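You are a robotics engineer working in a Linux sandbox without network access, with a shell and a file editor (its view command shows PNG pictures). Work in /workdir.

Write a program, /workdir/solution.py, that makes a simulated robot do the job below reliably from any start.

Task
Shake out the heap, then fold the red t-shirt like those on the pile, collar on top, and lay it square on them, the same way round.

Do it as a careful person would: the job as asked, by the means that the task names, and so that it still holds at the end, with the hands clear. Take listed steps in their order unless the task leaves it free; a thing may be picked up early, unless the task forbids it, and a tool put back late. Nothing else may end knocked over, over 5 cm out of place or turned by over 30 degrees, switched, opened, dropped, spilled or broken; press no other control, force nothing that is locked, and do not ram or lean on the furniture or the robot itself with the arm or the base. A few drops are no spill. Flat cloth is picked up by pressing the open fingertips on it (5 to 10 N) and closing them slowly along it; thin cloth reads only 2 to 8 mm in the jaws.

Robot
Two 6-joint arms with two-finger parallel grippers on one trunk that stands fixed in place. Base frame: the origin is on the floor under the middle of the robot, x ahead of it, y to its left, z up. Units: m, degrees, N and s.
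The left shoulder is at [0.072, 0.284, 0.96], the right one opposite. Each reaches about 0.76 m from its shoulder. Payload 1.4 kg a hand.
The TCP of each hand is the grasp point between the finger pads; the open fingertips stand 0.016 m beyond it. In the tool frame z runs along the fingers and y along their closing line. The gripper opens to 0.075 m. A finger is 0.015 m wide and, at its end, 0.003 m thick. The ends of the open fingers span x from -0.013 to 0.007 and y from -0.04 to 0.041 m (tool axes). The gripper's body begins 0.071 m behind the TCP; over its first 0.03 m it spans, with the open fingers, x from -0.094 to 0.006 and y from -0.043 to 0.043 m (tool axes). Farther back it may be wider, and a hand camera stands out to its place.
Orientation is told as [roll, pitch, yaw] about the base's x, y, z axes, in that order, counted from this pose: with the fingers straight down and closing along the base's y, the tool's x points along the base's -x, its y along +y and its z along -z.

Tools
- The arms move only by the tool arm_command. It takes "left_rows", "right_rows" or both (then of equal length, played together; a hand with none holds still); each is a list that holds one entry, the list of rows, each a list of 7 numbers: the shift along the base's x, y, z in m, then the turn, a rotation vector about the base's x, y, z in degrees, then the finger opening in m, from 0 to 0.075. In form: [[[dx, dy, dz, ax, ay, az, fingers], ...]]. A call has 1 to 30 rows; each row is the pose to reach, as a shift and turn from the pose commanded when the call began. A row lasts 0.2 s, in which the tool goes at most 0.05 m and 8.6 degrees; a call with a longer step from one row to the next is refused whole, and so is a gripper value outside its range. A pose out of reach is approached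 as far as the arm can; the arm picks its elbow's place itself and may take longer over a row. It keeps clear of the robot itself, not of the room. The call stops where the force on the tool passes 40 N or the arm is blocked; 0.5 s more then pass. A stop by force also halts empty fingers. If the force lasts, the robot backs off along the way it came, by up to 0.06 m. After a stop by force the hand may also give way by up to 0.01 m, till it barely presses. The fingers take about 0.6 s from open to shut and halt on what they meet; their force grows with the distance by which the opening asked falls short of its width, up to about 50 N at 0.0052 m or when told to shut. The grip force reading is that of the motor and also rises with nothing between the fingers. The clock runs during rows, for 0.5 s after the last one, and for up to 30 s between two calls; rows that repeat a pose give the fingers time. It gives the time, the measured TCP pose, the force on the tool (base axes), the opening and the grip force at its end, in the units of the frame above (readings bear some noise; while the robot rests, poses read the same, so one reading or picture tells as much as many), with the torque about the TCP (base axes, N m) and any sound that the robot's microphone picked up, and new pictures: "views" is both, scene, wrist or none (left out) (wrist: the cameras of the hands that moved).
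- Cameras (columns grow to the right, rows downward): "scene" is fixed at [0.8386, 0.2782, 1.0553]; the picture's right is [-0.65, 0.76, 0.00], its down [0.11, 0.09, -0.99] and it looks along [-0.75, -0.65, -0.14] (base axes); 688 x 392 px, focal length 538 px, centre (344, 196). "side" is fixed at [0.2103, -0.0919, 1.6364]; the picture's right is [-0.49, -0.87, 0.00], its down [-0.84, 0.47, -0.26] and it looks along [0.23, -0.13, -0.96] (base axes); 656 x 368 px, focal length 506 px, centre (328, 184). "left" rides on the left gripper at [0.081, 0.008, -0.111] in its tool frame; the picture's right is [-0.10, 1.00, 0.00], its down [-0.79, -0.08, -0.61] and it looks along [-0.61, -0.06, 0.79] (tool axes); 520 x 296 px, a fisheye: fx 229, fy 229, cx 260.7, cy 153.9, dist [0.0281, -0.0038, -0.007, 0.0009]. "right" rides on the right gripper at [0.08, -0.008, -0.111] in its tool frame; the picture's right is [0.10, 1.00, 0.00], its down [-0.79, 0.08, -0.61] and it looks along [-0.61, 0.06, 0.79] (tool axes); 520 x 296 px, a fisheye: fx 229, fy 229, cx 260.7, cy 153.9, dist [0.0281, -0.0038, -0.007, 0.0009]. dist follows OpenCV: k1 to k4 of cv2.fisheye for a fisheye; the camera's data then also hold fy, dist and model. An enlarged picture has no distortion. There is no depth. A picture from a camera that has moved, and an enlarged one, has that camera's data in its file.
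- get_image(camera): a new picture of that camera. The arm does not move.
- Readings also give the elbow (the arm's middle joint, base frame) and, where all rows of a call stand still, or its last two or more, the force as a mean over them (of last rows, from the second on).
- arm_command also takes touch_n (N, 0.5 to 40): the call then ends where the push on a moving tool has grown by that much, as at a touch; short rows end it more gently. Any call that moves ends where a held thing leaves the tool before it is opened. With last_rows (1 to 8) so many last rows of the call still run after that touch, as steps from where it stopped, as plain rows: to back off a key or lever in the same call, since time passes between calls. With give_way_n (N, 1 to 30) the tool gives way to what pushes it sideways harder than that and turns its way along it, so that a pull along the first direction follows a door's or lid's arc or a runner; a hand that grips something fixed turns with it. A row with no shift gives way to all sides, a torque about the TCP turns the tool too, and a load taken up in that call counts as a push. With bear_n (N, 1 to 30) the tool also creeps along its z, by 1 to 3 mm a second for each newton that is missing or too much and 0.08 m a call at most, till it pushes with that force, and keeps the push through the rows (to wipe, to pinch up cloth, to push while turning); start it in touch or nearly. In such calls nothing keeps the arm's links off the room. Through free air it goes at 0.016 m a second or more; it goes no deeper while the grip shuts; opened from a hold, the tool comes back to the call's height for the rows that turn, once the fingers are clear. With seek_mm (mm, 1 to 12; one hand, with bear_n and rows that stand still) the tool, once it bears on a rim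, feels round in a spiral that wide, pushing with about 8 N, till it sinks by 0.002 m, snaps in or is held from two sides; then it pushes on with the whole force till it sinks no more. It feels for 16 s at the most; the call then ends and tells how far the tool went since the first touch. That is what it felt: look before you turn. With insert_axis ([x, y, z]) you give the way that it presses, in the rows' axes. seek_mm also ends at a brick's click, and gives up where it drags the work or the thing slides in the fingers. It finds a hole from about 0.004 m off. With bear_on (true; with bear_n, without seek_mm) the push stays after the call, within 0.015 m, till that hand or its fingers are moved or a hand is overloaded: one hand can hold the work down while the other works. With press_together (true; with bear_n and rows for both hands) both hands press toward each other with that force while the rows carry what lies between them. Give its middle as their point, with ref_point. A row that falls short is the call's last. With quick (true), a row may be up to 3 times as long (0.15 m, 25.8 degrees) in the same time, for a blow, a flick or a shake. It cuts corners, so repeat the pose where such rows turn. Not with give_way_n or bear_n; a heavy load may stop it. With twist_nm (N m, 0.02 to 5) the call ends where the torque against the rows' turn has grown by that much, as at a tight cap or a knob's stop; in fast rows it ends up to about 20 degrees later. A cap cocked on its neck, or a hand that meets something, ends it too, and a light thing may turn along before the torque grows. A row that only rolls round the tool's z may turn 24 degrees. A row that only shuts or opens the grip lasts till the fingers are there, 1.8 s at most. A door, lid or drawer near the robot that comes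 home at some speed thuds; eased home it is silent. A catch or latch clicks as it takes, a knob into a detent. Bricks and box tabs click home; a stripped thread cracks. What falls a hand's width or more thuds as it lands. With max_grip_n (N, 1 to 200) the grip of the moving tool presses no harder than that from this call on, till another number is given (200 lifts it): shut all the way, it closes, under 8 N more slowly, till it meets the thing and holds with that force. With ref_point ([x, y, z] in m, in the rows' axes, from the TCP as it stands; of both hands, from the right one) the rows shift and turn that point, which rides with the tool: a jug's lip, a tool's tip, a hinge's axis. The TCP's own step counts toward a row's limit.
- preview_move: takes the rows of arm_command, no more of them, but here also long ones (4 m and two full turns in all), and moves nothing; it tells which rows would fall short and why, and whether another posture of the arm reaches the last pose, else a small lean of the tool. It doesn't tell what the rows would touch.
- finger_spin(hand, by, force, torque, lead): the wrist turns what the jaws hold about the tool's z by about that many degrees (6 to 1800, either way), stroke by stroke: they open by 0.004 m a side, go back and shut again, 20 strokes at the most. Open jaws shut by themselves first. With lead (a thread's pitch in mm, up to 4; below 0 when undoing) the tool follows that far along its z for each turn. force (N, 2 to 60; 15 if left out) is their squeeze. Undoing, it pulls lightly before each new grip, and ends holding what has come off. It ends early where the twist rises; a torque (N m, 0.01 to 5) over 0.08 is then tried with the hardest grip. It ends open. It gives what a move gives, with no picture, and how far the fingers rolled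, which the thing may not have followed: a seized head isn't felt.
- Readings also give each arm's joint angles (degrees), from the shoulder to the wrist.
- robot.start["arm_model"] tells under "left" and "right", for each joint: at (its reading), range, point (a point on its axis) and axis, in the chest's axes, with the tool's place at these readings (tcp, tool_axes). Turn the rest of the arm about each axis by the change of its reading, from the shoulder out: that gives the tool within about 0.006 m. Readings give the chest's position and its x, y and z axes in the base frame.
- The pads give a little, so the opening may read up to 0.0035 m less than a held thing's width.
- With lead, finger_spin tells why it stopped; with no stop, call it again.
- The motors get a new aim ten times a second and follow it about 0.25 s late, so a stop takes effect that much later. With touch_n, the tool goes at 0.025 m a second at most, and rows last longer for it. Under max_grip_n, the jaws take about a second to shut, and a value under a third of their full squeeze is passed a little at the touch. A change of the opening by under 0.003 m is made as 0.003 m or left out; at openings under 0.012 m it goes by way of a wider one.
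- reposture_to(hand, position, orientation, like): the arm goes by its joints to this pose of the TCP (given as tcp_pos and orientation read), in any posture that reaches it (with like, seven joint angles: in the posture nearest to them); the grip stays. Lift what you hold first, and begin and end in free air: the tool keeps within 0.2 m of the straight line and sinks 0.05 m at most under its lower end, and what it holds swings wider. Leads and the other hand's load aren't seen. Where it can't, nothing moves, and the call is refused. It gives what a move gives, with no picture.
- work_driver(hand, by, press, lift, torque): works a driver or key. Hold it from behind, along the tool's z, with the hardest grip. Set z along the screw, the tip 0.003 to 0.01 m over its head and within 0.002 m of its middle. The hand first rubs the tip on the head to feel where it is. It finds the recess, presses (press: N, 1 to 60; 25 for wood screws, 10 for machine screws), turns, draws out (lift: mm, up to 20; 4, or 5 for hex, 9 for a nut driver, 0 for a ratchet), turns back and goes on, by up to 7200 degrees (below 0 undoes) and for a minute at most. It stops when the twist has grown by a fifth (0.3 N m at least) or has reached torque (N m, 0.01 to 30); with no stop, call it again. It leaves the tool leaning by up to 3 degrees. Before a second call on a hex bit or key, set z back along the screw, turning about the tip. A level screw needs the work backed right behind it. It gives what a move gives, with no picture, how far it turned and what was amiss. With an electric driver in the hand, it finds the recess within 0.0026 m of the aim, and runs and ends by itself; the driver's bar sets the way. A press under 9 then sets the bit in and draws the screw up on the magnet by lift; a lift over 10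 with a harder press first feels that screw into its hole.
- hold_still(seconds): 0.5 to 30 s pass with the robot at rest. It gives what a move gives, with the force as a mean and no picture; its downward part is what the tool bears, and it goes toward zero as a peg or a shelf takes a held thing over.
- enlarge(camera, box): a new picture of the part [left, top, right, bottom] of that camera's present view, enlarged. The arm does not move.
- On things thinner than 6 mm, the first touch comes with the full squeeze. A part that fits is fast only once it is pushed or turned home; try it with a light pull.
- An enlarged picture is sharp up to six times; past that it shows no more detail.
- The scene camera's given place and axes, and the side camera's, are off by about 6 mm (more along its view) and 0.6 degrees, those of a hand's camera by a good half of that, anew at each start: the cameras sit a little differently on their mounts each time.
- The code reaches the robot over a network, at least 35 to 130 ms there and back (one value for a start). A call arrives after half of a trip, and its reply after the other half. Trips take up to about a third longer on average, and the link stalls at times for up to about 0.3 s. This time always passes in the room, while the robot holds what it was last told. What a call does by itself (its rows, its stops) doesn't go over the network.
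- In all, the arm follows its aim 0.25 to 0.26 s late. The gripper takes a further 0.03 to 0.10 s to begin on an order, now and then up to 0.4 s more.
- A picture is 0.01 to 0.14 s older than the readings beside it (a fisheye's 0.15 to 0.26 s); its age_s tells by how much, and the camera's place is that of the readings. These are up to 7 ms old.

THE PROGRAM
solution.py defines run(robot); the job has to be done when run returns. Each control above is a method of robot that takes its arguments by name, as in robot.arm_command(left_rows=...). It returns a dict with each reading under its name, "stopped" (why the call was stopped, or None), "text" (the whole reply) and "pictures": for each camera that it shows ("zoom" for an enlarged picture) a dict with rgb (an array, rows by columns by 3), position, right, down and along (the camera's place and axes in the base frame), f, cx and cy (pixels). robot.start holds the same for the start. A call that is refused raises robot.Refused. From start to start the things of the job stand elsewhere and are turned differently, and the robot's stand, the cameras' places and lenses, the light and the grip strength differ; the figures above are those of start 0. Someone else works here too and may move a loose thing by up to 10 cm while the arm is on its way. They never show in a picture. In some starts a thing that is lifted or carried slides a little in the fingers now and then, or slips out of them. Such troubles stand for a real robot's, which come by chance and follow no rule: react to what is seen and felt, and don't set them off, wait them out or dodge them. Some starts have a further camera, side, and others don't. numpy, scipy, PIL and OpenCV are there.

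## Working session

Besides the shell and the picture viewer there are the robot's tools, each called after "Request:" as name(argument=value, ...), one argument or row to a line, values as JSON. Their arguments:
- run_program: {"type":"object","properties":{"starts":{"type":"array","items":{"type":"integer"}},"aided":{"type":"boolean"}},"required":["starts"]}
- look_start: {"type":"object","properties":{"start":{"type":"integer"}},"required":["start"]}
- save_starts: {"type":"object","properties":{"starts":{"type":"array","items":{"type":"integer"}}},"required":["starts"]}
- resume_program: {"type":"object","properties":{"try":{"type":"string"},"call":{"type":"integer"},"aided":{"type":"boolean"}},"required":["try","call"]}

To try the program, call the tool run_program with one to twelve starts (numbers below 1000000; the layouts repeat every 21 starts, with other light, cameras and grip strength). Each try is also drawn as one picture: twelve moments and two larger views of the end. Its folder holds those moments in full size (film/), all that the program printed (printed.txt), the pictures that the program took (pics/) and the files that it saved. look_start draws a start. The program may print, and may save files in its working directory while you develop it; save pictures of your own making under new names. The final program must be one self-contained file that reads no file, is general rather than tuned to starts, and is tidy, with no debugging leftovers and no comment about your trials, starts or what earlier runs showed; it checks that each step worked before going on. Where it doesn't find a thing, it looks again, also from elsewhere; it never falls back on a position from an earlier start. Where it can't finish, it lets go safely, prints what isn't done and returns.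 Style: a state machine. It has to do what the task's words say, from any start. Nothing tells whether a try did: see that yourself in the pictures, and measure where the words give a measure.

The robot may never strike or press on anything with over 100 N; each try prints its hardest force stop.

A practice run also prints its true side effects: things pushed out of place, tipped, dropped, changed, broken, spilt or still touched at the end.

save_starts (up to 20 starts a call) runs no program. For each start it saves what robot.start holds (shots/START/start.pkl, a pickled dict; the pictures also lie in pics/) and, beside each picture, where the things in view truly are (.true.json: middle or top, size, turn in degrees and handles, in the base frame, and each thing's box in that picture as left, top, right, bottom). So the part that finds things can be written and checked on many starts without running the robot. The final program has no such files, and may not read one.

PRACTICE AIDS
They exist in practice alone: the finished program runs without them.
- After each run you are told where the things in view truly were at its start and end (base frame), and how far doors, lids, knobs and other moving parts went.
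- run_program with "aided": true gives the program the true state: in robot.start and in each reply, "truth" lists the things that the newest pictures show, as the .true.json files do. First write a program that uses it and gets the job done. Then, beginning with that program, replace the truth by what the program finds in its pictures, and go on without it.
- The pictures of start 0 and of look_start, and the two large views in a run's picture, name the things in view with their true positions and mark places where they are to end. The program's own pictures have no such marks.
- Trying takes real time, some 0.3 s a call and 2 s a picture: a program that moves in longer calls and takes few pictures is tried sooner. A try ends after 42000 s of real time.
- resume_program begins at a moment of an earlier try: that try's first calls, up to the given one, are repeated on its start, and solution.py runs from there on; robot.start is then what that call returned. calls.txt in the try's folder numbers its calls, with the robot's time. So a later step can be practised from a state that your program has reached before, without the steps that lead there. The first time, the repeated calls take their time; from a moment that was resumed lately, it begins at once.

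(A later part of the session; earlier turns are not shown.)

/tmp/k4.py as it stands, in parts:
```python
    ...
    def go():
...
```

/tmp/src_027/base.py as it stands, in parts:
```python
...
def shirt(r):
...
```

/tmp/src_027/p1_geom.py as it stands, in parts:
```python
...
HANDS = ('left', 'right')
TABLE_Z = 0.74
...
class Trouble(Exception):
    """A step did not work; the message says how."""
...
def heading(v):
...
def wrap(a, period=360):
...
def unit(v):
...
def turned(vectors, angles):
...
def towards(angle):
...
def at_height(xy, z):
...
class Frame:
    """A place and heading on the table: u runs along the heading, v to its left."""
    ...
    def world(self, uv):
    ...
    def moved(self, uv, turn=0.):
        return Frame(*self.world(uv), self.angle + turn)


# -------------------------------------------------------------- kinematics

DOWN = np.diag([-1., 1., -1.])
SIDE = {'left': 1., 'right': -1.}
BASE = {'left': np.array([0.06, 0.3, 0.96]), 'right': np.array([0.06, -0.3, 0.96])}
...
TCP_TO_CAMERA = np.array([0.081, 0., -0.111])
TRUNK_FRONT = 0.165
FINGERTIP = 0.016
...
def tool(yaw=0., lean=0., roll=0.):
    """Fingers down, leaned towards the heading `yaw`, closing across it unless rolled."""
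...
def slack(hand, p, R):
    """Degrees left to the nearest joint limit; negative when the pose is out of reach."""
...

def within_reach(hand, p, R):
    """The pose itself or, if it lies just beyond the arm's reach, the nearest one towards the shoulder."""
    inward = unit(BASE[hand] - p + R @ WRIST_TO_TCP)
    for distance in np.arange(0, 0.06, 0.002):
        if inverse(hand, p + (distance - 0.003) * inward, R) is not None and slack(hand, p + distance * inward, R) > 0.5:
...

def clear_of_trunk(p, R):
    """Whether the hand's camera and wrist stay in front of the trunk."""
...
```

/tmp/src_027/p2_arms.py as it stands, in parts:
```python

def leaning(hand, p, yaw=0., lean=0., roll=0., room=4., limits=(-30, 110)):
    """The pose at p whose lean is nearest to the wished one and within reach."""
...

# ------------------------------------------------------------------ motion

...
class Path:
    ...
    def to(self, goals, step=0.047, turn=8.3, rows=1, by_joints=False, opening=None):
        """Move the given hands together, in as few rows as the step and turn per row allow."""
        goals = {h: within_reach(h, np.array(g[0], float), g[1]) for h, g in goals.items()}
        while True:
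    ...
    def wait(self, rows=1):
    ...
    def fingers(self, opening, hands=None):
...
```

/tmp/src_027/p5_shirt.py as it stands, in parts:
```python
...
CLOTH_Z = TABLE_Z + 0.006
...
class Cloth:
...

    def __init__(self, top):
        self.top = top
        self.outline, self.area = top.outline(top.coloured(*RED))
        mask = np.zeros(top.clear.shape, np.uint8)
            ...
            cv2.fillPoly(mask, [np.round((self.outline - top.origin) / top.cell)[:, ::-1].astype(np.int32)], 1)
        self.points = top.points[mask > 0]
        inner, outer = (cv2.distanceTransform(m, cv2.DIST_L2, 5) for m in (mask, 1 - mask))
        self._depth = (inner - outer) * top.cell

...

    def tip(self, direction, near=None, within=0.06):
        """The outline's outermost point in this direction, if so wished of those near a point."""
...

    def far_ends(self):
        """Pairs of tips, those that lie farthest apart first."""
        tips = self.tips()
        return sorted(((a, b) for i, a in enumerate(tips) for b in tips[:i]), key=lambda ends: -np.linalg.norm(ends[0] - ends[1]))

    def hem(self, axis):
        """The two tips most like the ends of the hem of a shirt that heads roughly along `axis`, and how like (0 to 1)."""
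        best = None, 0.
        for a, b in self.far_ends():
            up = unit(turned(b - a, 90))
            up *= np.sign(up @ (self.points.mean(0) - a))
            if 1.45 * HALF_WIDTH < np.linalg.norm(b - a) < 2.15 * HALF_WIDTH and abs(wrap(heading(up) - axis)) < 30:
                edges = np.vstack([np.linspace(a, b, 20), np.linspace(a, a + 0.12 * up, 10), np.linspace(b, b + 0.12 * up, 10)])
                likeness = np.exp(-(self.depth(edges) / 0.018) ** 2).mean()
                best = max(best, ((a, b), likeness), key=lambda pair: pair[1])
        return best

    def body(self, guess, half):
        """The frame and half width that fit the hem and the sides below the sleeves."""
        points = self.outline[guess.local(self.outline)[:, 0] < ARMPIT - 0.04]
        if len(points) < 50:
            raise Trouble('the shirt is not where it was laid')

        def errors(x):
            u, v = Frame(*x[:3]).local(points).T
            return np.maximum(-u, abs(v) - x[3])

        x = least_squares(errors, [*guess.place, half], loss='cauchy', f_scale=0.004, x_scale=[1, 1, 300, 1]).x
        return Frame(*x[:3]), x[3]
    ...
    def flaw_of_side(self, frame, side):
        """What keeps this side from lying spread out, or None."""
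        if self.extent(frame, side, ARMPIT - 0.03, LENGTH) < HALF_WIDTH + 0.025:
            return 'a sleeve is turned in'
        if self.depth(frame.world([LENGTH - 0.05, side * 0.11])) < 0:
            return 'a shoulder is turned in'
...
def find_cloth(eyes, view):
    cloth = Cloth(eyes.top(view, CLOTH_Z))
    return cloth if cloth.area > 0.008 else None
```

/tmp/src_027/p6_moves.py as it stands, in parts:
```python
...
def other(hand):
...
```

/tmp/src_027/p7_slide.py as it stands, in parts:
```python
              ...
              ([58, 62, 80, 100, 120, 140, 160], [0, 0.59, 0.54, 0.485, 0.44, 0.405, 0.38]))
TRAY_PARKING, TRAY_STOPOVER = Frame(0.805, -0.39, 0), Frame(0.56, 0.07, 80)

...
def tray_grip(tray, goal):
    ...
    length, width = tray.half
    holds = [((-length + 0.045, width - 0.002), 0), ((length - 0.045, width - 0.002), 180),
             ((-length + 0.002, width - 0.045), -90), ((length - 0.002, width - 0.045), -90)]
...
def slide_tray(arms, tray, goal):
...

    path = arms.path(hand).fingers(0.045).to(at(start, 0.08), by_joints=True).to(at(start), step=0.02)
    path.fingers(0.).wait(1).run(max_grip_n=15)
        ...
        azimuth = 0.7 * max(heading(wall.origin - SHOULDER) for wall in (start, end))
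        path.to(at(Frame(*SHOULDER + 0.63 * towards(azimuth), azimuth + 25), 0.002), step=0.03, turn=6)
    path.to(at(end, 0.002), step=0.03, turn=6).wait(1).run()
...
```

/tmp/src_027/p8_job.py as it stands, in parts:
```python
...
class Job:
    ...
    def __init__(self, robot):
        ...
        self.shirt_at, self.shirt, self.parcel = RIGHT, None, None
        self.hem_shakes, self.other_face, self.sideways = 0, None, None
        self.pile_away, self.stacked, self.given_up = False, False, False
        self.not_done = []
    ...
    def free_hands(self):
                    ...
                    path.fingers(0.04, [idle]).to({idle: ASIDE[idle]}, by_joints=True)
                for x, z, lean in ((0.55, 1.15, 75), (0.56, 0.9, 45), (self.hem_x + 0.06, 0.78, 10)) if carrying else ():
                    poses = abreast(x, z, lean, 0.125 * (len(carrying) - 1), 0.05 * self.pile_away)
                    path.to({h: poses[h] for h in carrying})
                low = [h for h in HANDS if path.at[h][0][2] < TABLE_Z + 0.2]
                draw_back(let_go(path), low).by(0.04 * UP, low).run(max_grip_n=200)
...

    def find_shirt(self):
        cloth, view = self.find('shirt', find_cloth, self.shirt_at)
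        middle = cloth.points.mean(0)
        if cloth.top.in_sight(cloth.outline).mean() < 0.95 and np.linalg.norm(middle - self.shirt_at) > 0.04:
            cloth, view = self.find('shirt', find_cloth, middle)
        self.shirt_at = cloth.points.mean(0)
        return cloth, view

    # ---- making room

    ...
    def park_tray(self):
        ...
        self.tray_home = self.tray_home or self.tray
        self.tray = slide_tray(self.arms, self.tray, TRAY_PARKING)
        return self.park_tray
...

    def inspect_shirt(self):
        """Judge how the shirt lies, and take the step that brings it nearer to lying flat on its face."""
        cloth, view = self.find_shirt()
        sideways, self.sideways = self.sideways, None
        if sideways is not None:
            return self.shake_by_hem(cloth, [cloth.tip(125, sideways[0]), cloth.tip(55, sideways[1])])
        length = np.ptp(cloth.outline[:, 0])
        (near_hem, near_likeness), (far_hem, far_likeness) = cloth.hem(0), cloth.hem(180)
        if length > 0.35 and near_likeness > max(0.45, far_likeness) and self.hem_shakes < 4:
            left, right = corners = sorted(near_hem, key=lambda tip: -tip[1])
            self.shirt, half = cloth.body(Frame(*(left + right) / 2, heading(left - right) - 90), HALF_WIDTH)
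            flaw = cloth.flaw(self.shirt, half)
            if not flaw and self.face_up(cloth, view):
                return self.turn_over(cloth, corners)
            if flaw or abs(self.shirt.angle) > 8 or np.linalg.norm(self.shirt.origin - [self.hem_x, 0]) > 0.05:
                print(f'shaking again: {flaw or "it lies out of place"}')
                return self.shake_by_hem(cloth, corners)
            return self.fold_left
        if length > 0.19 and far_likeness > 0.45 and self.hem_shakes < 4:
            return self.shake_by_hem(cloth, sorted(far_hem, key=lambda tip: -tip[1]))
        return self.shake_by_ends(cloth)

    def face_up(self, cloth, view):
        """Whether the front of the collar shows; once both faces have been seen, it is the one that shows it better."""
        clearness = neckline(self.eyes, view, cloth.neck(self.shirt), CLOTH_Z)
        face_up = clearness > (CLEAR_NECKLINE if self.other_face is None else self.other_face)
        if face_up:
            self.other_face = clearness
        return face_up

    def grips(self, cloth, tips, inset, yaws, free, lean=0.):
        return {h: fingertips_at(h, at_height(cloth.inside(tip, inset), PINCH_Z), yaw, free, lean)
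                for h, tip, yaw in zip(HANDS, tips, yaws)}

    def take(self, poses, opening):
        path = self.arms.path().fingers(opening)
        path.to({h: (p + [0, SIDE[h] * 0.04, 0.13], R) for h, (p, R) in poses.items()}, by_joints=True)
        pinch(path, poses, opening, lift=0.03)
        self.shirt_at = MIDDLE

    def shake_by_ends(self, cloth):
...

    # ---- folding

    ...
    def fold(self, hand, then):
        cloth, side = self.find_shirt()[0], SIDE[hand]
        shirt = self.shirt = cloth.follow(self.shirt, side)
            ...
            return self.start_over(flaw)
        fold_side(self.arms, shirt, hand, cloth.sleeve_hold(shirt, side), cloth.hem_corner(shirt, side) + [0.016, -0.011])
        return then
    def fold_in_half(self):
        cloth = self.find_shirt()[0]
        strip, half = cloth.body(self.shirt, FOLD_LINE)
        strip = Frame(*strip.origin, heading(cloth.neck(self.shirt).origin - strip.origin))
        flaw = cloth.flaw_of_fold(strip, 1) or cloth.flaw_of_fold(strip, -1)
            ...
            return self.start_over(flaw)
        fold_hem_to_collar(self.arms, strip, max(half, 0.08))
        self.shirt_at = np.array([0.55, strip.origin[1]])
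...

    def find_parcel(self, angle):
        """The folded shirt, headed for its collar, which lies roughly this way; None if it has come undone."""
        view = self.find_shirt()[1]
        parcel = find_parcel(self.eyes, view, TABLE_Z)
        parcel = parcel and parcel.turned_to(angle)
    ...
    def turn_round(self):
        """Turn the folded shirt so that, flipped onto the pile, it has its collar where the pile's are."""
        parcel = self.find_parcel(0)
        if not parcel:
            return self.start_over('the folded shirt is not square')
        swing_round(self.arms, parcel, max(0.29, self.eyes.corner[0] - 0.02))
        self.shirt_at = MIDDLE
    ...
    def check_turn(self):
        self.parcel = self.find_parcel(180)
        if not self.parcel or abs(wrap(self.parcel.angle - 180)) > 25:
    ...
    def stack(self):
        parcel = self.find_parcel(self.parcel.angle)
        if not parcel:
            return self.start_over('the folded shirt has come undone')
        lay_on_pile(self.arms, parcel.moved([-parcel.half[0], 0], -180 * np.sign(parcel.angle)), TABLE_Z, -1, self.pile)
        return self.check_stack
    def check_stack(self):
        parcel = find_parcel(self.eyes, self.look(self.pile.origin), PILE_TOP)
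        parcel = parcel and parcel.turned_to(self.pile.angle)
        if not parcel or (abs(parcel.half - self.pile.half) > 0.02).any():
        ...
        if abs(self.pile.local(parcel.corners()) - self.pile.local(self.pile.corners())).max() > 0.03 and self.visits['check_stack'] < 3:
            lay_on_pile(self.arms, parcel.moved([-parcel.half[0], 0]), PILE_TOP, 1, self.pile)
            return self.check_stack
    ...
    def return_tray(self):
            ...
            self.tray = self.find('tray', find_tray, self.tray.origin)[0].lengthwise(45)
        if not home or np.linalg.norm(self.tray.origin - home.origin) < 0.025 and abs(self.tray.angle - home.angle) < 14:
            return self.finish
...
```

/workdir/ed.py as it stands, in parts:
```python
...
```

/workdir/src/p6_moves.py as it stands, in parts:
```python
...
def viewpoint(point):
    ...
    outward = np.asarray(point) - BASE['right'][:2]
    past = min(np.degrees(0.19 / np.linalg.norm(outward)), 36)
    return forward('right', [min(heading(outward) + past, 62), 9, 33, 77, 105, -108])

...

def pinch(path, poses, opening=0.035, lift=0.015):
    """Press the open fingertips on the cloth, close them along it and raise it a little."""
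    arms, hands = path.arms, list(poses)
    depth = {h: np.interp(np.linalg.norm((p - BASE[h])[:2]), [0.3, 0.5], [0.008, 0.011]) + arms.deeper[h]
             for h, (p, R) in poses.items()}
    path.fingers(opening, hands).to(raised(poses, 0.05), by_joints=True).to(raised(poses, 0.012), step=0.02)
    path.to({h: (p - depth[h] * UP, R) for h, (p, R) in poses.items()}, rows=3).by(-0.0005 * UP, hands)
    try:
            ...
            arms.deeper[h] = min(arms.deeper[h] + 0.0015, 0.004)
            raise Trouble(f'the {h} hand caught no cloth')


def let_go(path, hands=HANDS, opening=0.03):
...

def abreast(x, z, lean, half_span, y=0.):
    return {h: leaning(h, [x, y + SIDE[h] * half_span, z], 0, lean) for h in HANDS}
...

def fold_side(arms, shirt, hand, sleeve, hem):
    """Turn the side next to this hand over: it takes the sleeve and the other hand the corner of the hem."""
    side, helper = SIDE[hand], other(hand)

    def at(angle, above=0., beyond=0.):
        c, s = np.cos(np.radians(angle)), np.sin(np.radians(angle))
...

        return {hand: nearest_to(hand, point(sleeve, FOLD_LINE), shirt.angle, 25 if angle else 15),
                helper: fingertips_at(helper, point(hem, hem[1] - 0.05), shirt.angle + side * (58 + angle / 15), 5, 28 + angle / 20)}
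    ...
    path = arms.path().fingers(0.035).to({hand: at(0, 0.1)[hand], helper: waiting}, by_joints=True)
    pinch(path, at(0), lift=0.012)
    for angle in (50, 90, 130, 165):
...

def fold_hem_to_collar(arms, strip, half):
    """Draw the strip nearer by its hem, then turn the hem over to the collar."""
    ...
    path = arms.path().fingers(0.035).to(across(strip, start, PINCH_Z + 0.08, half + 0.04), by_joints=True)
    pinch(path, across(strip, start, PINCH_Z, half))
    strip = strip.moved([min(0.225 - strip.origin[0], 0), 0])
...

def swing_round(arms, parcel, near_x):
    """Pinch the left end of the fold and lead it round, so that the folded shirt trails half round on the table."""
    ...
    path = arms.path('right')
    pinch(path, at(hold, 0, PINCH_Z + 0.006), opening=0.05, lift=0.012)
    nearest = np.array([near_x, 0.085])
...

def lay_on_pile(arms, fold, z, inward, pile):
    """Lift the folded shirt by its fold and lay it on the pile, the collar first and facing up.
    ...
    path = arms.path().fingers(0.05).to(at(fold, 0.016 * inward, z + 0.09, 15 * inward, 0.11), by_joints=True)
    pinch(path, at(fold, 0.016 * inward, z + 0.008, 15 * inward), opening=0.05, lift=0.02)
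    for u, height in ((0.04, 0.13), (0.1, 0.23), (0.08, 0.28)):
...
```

View /workdir/view/a.jpg

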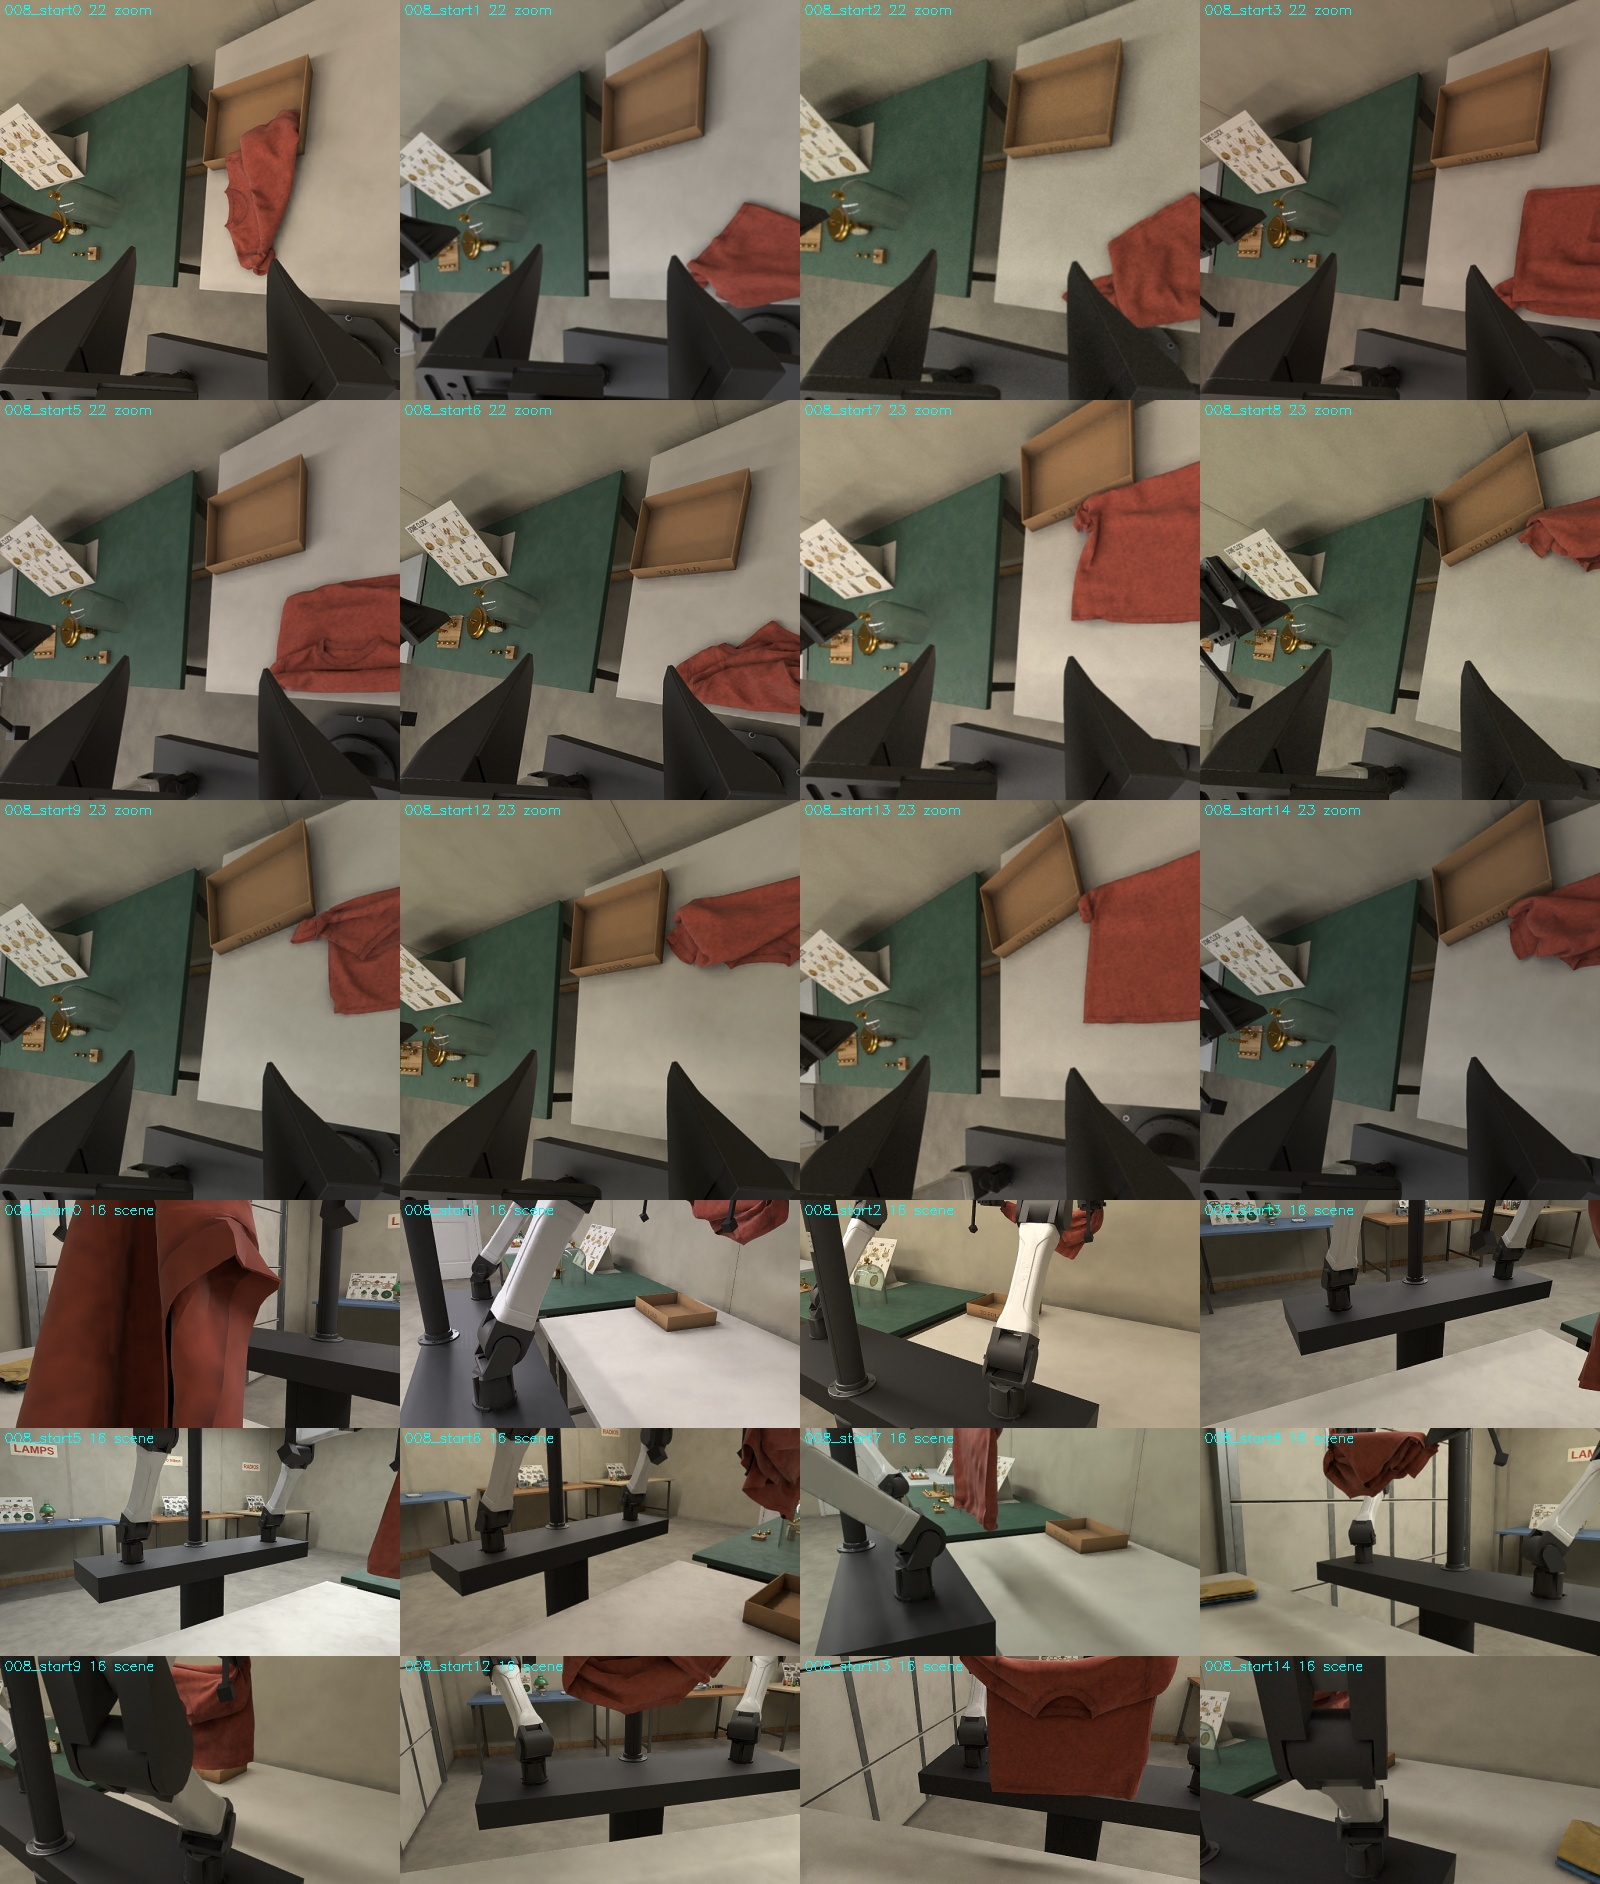

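```bash
cd /workdir; cat /tmp/k4.py; cat tops.py | cut -c1-200; cat > /tmp/edit1.py <<'E'
import sys; sys.path.insert(0,'/workdir')
from ed import edit
edit('p1_geom.py',
('''        return Frame(*self.world(uv), self.angle + turn)
''','''        return Frame(*self.world(uv), self.angle + turn)

    def shifted(self, xy):
        return Frame(*self.origin + xy, self.angle)
'''),
('def within_reach(hand, p, R):','def within_reach(hand, p, R, most=0.06):'),
('np.arange(0, 0.06, 0.002)','np.arange(0, most, 0.002)'))
edit('p2_arms.py',
(('def leaning(','# ------------------------------------------------------------------ motion'),'''def leaning(hand, p, yaw=0., lean=0., roll=0.):
    """The pose at p, within reach, whose lean and roll are nearest to the wished ones."""
    p = np.array(p, float)
    rolls = np.linspace(roll, 0, 1 + int(abs(roll) / 8))
    for _, t, r in sorted((abs(t - lean) + abs(r - roll) / 2, t, r) for t in range(-30, 111, 2) for r in rolls):
        R = tool(yaw, t, r)
        if slack(hand, p, R) > 4 and (p[2] > TRUNK_TOP or clear_of_trunk(p, R)):
            return p, R
    raise Trouble(f'the {hand} hand cannot reach {np.round(p, 2)}')


'''),
('within_reach(h, np.array(g[0], float), g[1]) for','within_reach(h, np.array(g[0], float), g[1], 0.15) for'))
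edit('p1_geom.py',('TRUNK_FRONT = 0.165','TRUNK_FRONT, TRUNK_TOP = 0.165, 0.93'))
edit('p5_shirt.py',
(('    def __init__(self, top):','        self.outline, self.area'),'''    def __init__(self, eyes, view, z=CLOTH_Z):
        self.eyes, self.view = eyes, view
        self.top = top = eyes.top(view, z)
'''),
('''    def tip(self, direction''','''    def offset(self, reply, hand, point):
        """How far the cloth round this point lies from where it was seen from afar, by a hand's close view of it."""
        x, y = point[:2]
        close = self.eyes.top(self.eyes.view(reply, hand), self.top.z, (x - 0.05, x + 0.05, y - 0.05, y + 0.05))
        red, distance = close.coloured(*RED) > 0, np.linalg.norm(close.points - (x, y), axis=-1)
        known = close.clear & (distance < 0.05) & (red | (close.rgb.max(2) > 0.35))
        if known.sum() < 300:
            return np.zeros(2)
        shifts = np.mgrid[-0.026:0.027:0.002, -0.026:0.027:0.002].reshape(2, -1).T
        depth = self.depth(close.points[known] - shifts[:, None])
        wrong = np.clip(np.where(red[known], -depth, depth) / 0.004 + 0.5, 0, 1)
        misfit = np.average(wrong, 1, np.exp(-(distance[known] / 0.04) ** 2))
        best = (misfit + 50 * (shifts ** 2).sum(1)).argmin()
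        if misfit[best] > 0.25:
            raise Trouble('the shirt is not where it was seen')
        return shifts[best]

    def tip(self, direction'''),
(('    def far_ends(self):','    def body('),'''    def far_ends(self):
        """Pairs of tips, each with the left one first; those that lie farthest apart come first."""
        tips = sorted(self.tips(), key=lambda tip: tip[1])
        return sorted(((a, b) for i, a in enumerate(tips) for b in tips[:i]), key=lambda ends: -np.linalg.norm(ends[0] - ends[1]))

    def hem(self):
        """The two tips most like the ends of a hem on the near side, and how like (0 to 1)."""
        best = None, 0.
        for a, b in self.far_ends():
            up = unit(turned(b - a, 90))
            if 1.45 * HALF_WIDTH < np.linalg.norm(b - a) < 2.15 * HALF_WIDTH and abs(heading(up)) < 30 and up @ (self.middle - a) > 0:
                edges = np.vstack([np.linspace(a, b, 20), np.linspace(a, a + 0.12 * up, 10), np.linspace(b, b + 0.12 * up, 10)])
                likeness = np.exp(-(self.depth(edges) / 0.018) ** 2).mean()
                best = max(best, ((a, b), likeness), key=lambda pair: pair[1])
        return best

    def sleeve_tips(self):
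        """The outermost points, left and right, of the far half, as far as the hands reach it."""
        x = self.outline[:, 0]
        points = self.outline[(x >= min(self.middle[0], 0.6)) & (x < 0.67)]
        return [points[(points @ towards(70 * s)).argmax()] for s in (1, -1)] if len(points) else self.far_ends()[0]

    def sleeve_tips_askew(self):
        """After it hung by a sleeve and a corner of the hem: that sleeve, which is the end farther from the other sleeve, and the other."""
        ends, nearest = self.far_ends()[0], self.tip(180)
        return sorted([nearest, max(ends, key=lambda end: np.linalg.norm(end - nearest))], key=lambda tip: -tip[1])

'''),
('''        self.points = top.points[mask > 0]
''','''        self.points = top.points[mask > 0]
        self.middle = self.points.mean(0) if self.area else None
'''),
(('        if self.extent(frame, side, ARMPIT - 0.03, LENGTH) < HALF_WIDTH + 0.025','        if self.depth(frame.world([LENGTH - 0.05'),'''        if self.extent(frame, side, ARMPIT - 0.03, LENGTH) < HALF_WIDTH - 0.012:
            return 'a sleeve is turned in'
'''),
('Cloth(eyes.top(view, CLOTH_Z))','Cloth(eyes, view)'))
edit('p6_moves.py',
('''    past = min(np.degrees(0.19 / np.linalg.norm(outward)), 36)
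''','''    past = np.interp(np.linalg.norm(outward), [0.235, 0.32, 0.55], [0, 20, 20])
'''),
(('def pinch(','    depth = {h:'),'''def pinch(path, cloth, poses, opening=0.035, lift=0.015):
    """Aim by a close look, press the open fingertips on the cloth, close them along it and raise it a little.

    Returns how far the cloth lay from where it was seen from afar.
    """
    arms, hands = path.arms, list(poses)
    reply = path.fingers(opening, hands).to(raised(poses, 0.055), by_joints=True).wait(2).run(views='wrist')
    offsets = {h: cloth.offset(reply, h, p + FINGERTIP * R[:, 2]) for h, (p, R) in poses.items()}
    poses = {h: (p + at_height(offsets[h], 0), R) for h, (p, R) in poses.items()}
'''),
('''    path.fingers(opening, hands).to(raised(poses, 0.05), by_joints=True).to(raised(poses, 0.012), step=0.02)
''','''    path.to(raised(poses, 0.012), step=0.02)
'''),
('''            raise Trouble(f'the {h} hand caught no cloth')
''','''            raise Trouble(f'the {h} hand caught no cloth')
    return np.mean(list(offsets.values()), 0)
'''),
(('def abreast(','def fold_side('),'''class Spread:
    """The shirt, held by two pinches. Each hand keeps its turn against the line between them, so that nothing twists."""

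    def __init__(self, arms):
        left, right = (arms.aim[h][0] for h in HANDS)
        self.arms, self.half_span = arms, max(np.linalg.norm(left - right) / 2, 0.125)
        self.rolls = {h: wrap(heading(arms.aim[h][1][:, 1]) - heading(left - right)) for h in HANDS}

    def at(self, x, z, lean, y=0.):
        return {h: leaning(h, [x, y + SIDE[h] * self.half_span, z], 0, lean, np.clip(self.rolls[h], -100, 100)) for h in HANDS}

    def lift(self):
        y = sum(self.arms.aim[h][0][1] for h in HANDS) / 4
        self.arms.path().to(self.at(0.43, 1.04, 45, y)).to(self.at(0.45, 1.27, 75)).run()

    def stretch(self, most):
        """Part the hands until the cloth holds them back."""
        while self.half_span < most:
            self.half_span = min(self.half_span + 0.02, most)
            reply = self.arms.path().to(self.at(0.45, 1.27, 75)).run()
            reached = (reply['left_tcp_pos'][1] - reply['right_tcp_pos'][1]) / 2
            if reached < self.half_span - 0.009:
                self.half_span = reached
                break

    def shake(self):
        path = self.arms.path()
        for x, z in 3 * [(0.53, 1.21), (0.42, 1.3)]:
            path.to(self.at(x, z, 75), step=0.149, turn=25).wait(1)
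        path.to(self.at(0.45, 1.27, 75)).run(quick=True)

    def put_down(self, path):
        draw_back(let_go(path)).run()

    def lay_away(self, hem_x):
        """Let the lower edge down on the table and lay the rest out beyond it."""
        y, far_x = max(self.half_span - 0.235, 0), max(hem_x + 0.3, 0.66)
        near_x = max(far_x - 0.39, 0.3)
        path = self.arms.path().to(self.at(near_x, 1.17, 60, y)).wait(2).to(self.at(near_x, 1.09, 50, y))
        self.put_down(path.to(self.at(far_x, TABLE_Z + 0.04, 40, y), step=0.04))

    def fling(self, hem_x, turned_over=False):
        """Swing the hanging shirt out over the table, draw it down flat towards the robot and let go.

        If that turns it over, the fingers point along it and let go in the air, or they would double its edge.
        """
        path = self.arms.path()
        path.to(self.at(0.33, 1.22, 70)).run()
        for x, z, lean in ((0.42, 1.22, 70), (0.55, 1.21, 78), (0.66, 1.17, 82), (0.67, 1.15, 82), (0.67, 1.04, 74),
                           (0.63, 0.91, 54), (0.57, 0.83, 54 if turned_over else 36)):
            path.to(self.at(x, z, lean), step=0.149, turn=25)
        path.run(quick=True)
        end = self.at(max(hem_x + 0.015, 0.385), TABLE_Z + 0.06, 62) if turned_over else self.at(hem_x + 0.015, TABLE_Z + 0.028, 4)
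        self.put_down(path.to(end, step=0.035))

    def draw_to(self, hem_x):
        self.put_down(self.arms.path().to(self.at(hem_x + 0.015, TABLE_Z + 0.028, 4), step=0.03))

    def lay_sideways(self, near_x, far_x):
        """Lay the shirt to the right, with the left hand's end of the held edge far and the right hand's near."""
        def at(y, z, turn, lean):
            line = (far_x - near_x) / 2 * towards(90 + turn)
            points = {h: at_height([(near_x + far_x) / 2, y] + SIDE[h] * line, z) for h in HANDS}
            yaws = {h: heading(p - BASE[h]) * 0.75 for h, p in points.items()}
            return {h: leaning(h, p, yaws[h], lean, self.rolls[h] + turn - yaws[h]) for h, p in points.items()}

        path = self.arms.path().to(self.at(0.42, 1.0, 40)).to(at(-0.1, 1.17, -45, 50)).to(at(-0.17, 1.05, -65, 40))
        path.to(at(-0.12, 0.86, -80, 30)).to(at(0, TABLE_Z + 0.026, -90, 28), step=0.035)
        self.put_down(path)


'''),
('def fold_side(arms, shirt, hand, sleeve, hem):','def fold_side(arms, cloth, shirt, hand):'),
('''    side, helper = SIDE[hand], other(hand)
''','''    side, helper = SIDE[hand], other(hand)
    sleeve, hem = cloth.sleeve_hold(shirt, side), cloth.hem_corner(shirt, side) + [0.016, -0.011]
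'''),
('point(sleeve, FOLD_LINE)','point(sleeve, FOLD_LINE - 0.007)'),
('    pinch(path, at(0), lift=0.012)','    shirt = shirt.shifted(pinch(path, cloth, at(0), lift=0.012))'),
('def fold_hem_to_collar(arms, strip, half):','def fold_hem_to_collar(arms, cloth, strip, half):'),
('    pinch(path, across(strip, start, PINCH_Z, half))','    strip = strip.shifted(pinch(path, cloth, across(strip, start, PINCH_Z, half)))'),
('def swing_round(arms, parcel, near_x):','def swing_round(arms, cloth, parcel, near_x):'),
('pinch(path, at(hold, 0,','pinch(path, cloth, at(hold, 0,'),
('def lay_on_pile(arms, fold, z, inward, pile):','def lay_on_pile(arms, cloth, fold, z, inward, pile):'),
('    pinch(path, at(fold, 0.016 * inward, z + 0.008, 15 * inward), opening=0.05, lift=0.02)',
 '    fold = fold.shifted(pinch(path, cloth, at(fold, 0.016 * inward, z + 0.008, 15 * inward), opening=0.05, lift=0.02))'))
edit('p7_slide.py',
('TRAY_PARKING, TRAY_STOPOVER = Frame(0.805, -0.39, 0), Frame(0.56, 0.07, 80)','TRAY_STOPOVER = Frame(0.56, 0.07, 80)'),
('''    holds = [((-length + 0.045, width - 0.002), 0), ((length''','''    holds = [((-length + 0.045, width - 0.002), 0), ((-length + 0.025, width - 0.002), 0), ((length'''),
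('path = arms.path(hand).fingers(0.045)','path = arms.path(hand).fingers(0.06)'),
('''        path.to(at(Frame(*SHOULDER + 0.63 * towards''','''        reach = max(np.linalg.norm(wall.origin - SHOULDER) for wall in (start, end)) - 0.04
        path.to(at(Frame(*SHOULDER + reach * towards'''))
edit('p8_job.py',
('''        self.hem_shakes, self.other_face, self.sideways = 0, None, None
''','''        self.laid, self.hem_shakes, self.sleeve_shakes, self.other_face = None, 0, 0, None
'''),
('''                    poses = abreast(x, z, lean, 0.125 * (len(carrying) - 1), 0.05 * self.pile_away)
                    path.to({h: poses[h] for h in carrying})
''','''                    y, half_span = 0.05 * self.pile_away, 0.125 * (len(carrying) - 1)
                    path.to({h: leaning(h, [x, y + SIDE[h] * half_span, z], 0, lean) for h in carrying})
'''),
('(self.hem_x + 0.06, 0.78, 10)','(self.hem_x + 0.1, 0.78, 10)'),
(('    def find_shirt(self):','    # ---- making room'),'''    def find_shirt(self):
        cloth = self.find('shirt', find_cloth, self.shirt_at)[0]
        if cloth.top.in_sight(cloth.outline).mean() < 0.95 and np.linalg.norm(cloth.middle - self.shirt_at) > 0.04:
            cloth = self.find('shirt', find_cloth, cloth.middle)[0]
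        self.shirt_at = cloth.middle
        return cloth

'''),
('self.tray, TRAY_PARKING)','self.tray, Frame(min(self.eyes.corner[0] + 0.54, 0.79), -0.39, 0))'),
(('    def inspect_shirt(self):','    # ---- folding'),'''    def inspect_shirt(self):
        """Judge how the shirt lies, and take the step that brings it nearer to lying flat on its face.

        Hanging by its hem lets the shoulders fall out, and hanging by its sleeves lets the hem fall out.
        """
        cloth = self.find_shirt()
        if self.laid == 'sideways':
            return self.change_corners(cloth)
        corners, likeness = cloth.hem()
        if self.laid == 'upright' and likeness > 0.6:
            left, right = corners
            self.shirt, half = cloth.body(Frame(*(left + right) / 2, heading(left - right) - 90), HALF_WIDTH)
            flaw = cloth.flaw(self.shirt, half)
            if not flaw and self.face_up(cloth):
                return self.turn_over(cloth, corners)
            if not flaw and self.shirt.origin[0] > self.hem_x + 0.05:
                self.take_hem(cloth, corners).draw_to(self.hem_x)
                self.laid = 'upright'
                return self.inspect_shirt
            if not flaw and abs(self.shirt.angle) < 9 and abs(self.shirt.origin[1]) < 0.04:
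                return self.fold_left
            if self.hem_shakes < 2:
                return self.shake_by_hem(cloth, corners)
        if self.laid and self.sleeve_shakes < 3:
            self.sleeve_shakes += 1
            return self.shake_by_ends(cloth, [cloth.sleeve_tips() if self.laid == 'upright' else cloth.sleeve_tips_askew()])
        self.sleeve_shakes, self.other_face, pairs = 0, None, cloth.far_ends()
        return self.shake_by_ends(cloth, pairs[:max(3, len(pairs) // 15)])

    def face_up(self, cloth):
        """Whether the front of the collar shows; once both faces have been seen, it is the one that shows it better."""
        clearness = neckline(self.eyes, cloth.view, cloth.neck(self.shirt), CLOTH_Z)
        face_up = clearness > (CLEAR_NECKLINE if self.other_face is None else self.other_face)
        if face_up:
            self.other_face = clearness
        return face_up

    def grips(self, cloth, tips, inset, yaws, free, lean=0.):
        points = [np.maximum(cloth.inside(tip, inset), [self.eyes.corner[0] + 0.012, -np.inf]) for tip in tips]
        return {h: fingertips_at(h, at_height(point, PINCH_Z), yaw, free, lean) for h, point, yaw in zip(HANDS, points, yaws)}

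    def take(self, cloth, poses, opening):
        path = self.arms.path().fingers(opening)
        path.to({h: (p + [0, SIDE[h] * 0.04, 0.12], R) for h, (p, R) in poses.items()}, by_joints=True)
        pinch(path, cloth, poses, opening, lift=0.03)
        self.shirt_at, self.laid = MIDDLE, None
        return Spread(self.arms)

    def take_hem(self, cloth, corners, yaws=(0, 0), free=25, lean=0.):
        return self.take(cloth, self.grips(cloth, corners, 0.014, yaws, free, lean), 0.04)

    def shake_by_ends(self, cloth, pairs):
        """Take the shirt by the first of these pairs of tips that the hands reach, and shake it out."""
        for tips in pairs:
            try:
                poses = self.grips(cloth, tips, 0.008, [heading(tip - BASE[h][:2]) for h, tip in zip(HANDS, tips)], 30)
            except Trouble:
                continue
            held = self.take(cloth, poses, 0.03)
            held.lift()
            held.stretch(0.28)
            held.shake()
            held.stretch(0.28)
            held.lay_away(self.hem_x)
            self.hem_shakes, self.laid = 0, 'askew' if held.half_span > 0.255 else 'upright'
            return self.inspect_shirt
        return self.draw_to_middle(cloth)

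    def draw_to_middle(self, cloth):
        """Only one hand reaches the shirt: it lays it where both do."""
        hand = 'left' if self.shirt_at[1] > 0 else 'right'
        tip = cloth.tip(heading(np.array([self.hem_x, 0]) - self.shirt_at))
        point = at_height(cloth.inside(tip, 0.012), PINCH_Z)
        path = self.arms.path().to({other(hand): ASIDE[other(hand)]}, by_joints=True)
        pinch(path, cloth, {hand: fingertips_at(hand, point, heading(point - BASE[hand]), 60)}, lift=0.03)
        path.to({hand: leaning(hand, [self.hem_x + 0.12, -SIDE[hand] * 0.06, 0.79], SIDE[hand] * -40)}, step=0.035)
        draw_back(let_go(path, [hand]), [hand]).run()
        self.shirt_at, self.laid = MIDDLE, None
        return self.inspect_shirt

    def shake_by_hem(self, cloth, corners):
        held = self.take_hem(cloth, corners)
        self.hem_shakes += 1
        held.lift()
        held.stretch(HALF_WIDTH - 0.01)
        if self.hem_shakes > 1:
            held.shake()
        held.fling(self.hem_x)
        self.laid = 'upright'
        return self.inspect_shirt

    def sideways_ends(self):
        near_x = np.clip(self.hem_x + 0.015, 0.29, 0.37)
        return near_x, near_x + 0.28

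    def turn_over(self, cloth, corners):
        """Lay the hem down sideways, so that the hands can then change corners."""
        self.take_hem(cloth, corners, (0, 25), 15).lay_sideways(*self.sideways_ends())
        self.shirt_at, self.laid = np.array([0.48, -0.15]), 'sideways'
        return self.inspect_shirt

    def change_corners(self, cloth):
        corners = [cloth.tip(direction, (x, 0)) for direction, x in zip((135, 45), self.sideways_ends())]
        held = self.take_hem(cloth, corners, (-40, 40), 15, 26)
        held.lift()
        held.stretch(HALF_WIDTH - 0.01)
        held.fling(self.hem_x, turned_over=True)
        self.hem_shakes, self.laid = 0, 'upright'
        return self.inspect_shirt

'''),
('cloth, side = self.find_shirt()[0], SIDE[hand]','cloth, side = self.find_shirt(), SIDE[hand]'),
('fold_side(self.arms, shirt, hand, cloth.sleeve_hold(shirt, side), cloth.hem_corner(shirt, side) + [0.016, -0.011])','fold_side(self.arms, cloth, shirt, hand)'),
('cloth = self.find_shirt()[0]\n        strip','cloth = self.find_shirt()\n        strip'),
('fold_hem_to_collar(self.arms, strip,','fold_hem_to_collar(self.arms, cloth, strip,'),
('''    def find_parcel(self, angle):''','''    def find_parcel(self, cloth, angle):'''),
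('''        view = self.find_shirt()[1]
        parcel = find_parcel(self.eyes, view, TABLE_Z)''','''        parcel = find_parcel(self.eyes, cloth.view, TABLE_Z)'''),
('''        parcel = self.find_parcel(0)
''','''        cloth = self.find_shirt()
        parcel = self.find_parcel(cloth, 0)
'''),
('swing_round(self.arms, parcel,','swing_round(self.arms, cloth, parcel,'),
('self.find_parcel(180)','self.find_parcel(self.find_shirt(), 180)'),
('''        parcel = self.find_parcel(self.parcel.angle)
''','''        cloth = self.find_shirt()
        parcel = self.find_parcel(cloth, self.parcel.angle)
'''),
('lay_on_pile(self.arms, parcel.moved([-parcel.half[0], 0], -180','lay_on_pile(self.arms, cloth, parcel.moved([-parcel.half[0], 0], -180'),
('''        parcel = find_parcel(self.eyes, self.look(self.pile.origin), PILE_TOP)
''','''        view = self.look(self.pile.origin)
        parcel = find_parcel(self.eyes, view, PILE_TOP)
'''),
('lay_on_pile(self.arms, parcel.moved([-parcel.half[0], 0]), PILE_TOP','cloth = Cloth(self.eyes, view, PILE_TOP + 0.01)\n            lay_on_pile(self.arms, cloth, parcel.moved([-parcel.half[0], 0]), PILE_TOP'),
('home.origin) < 0.025 and','home.origin) < 0.03 and'))
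E
python3 /tmp/edit1.py && python3 build.py && python3 -c "import sys; sys.path.insert(0,'src'); import prog"
```

```text
import sys; sys.path.insert(0,'/tmp')
from k1 import *
from layouts import layout
B=[]
for n in range(21):
    T=layout(n); t=T.get('cardboard flat')
    if t: B.append((n,Box(*t['centre'][:2],t['yaw'],[.13,.1]).lengthwise(45)))
B+=[(99,Box(x,y,a,[.13,.1])) for x in(.68,.72) for y in(.0,.14) for a in(60,90,120)]
for n,b in B:
    def go():
        t=b; o=[]
        for g in(TRAY_PARKING,b):
            for i in range(3):
                o.append(tray_grip(t,g) or 'stop'); t=slide_tray(A,t,g); A.path().to({'left':ASIDE['left'],'right':viewpoint(RIGHT)},by_joints=True).run()
                if np.allclose(t.place,g.place): break
        print([x if x=='stop' else x[0][0]+str(x[1][1]) for x in o],end=' ')
    test(f'{n} {b.place}',go)
"""tops.py RUN[:calls] ... [-w half] : top views of the surveys around the red cloth -> view/a.jpg"""
import sys,os; sys.path.insert(0,'/workdir/src')
from dev import *
from prog import *
def eyes_for(run):
    E=Eyes(None); L=load(run)
    if L[0][3]['t']>1: E.calibrate(load('008_start13')[0][3]); E.calibrate(load('011_start13')[1][3]); return E,L,0
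    E.calibrate(L[0][3]); k=0
    for n,_,kw,r in L[1:]:
        if not r.get('pictures'): continue
        ok=E.corner is not None; E.calibrate(r); k=n
        if ok: break
    return E,L,k
def surveys(run,calls=None):
    E,L,k=eyes_for(run); S=[(n,r) for n,name,_,r in L if n>k and name=='arm_command' and 'right' in r.get('pictures',{})]
    if calls: S=[s for c in calls for s in([S[c]] if c<0 else [s for s in S if s[0]==c])]
    for n,r in S: yield n,E,E.survey(r,'right')
if __name__=='__main__':
    a=sys.argv[1:]; o=dict(w=.3,c=6,z=CLOTH_Z,p=.0025)
    while a[0].startswith('-'): o[a[0][1]]=float(a[1]); a=a[2:]
    ims=[]
    for spec in a:
        run,*c=spec.split(':')
        for n,E,v in surveys(run,c and [int(x) for x in c[0].split(',')]):
            cl=find_cloth(E,v); x,y=(cl.points.min(0)+cl.points.max(0))/2 if cl else (.5,0); w=o['w']
            im=picture(E.top(v,o['z'],(x-w,x+w,y-w,y+w),o['p'])); cv2.putText(im,f"{run.replace('_start',':')} #{n} {x:.2f},{y:.2f}",(2,11),0,.38,(255,0,0),1); ims.append(im)
    if os.path.exists('view/a.jpg'): os.remove('view/a.jpg')
    sheet(ims,int(o['c']))
```

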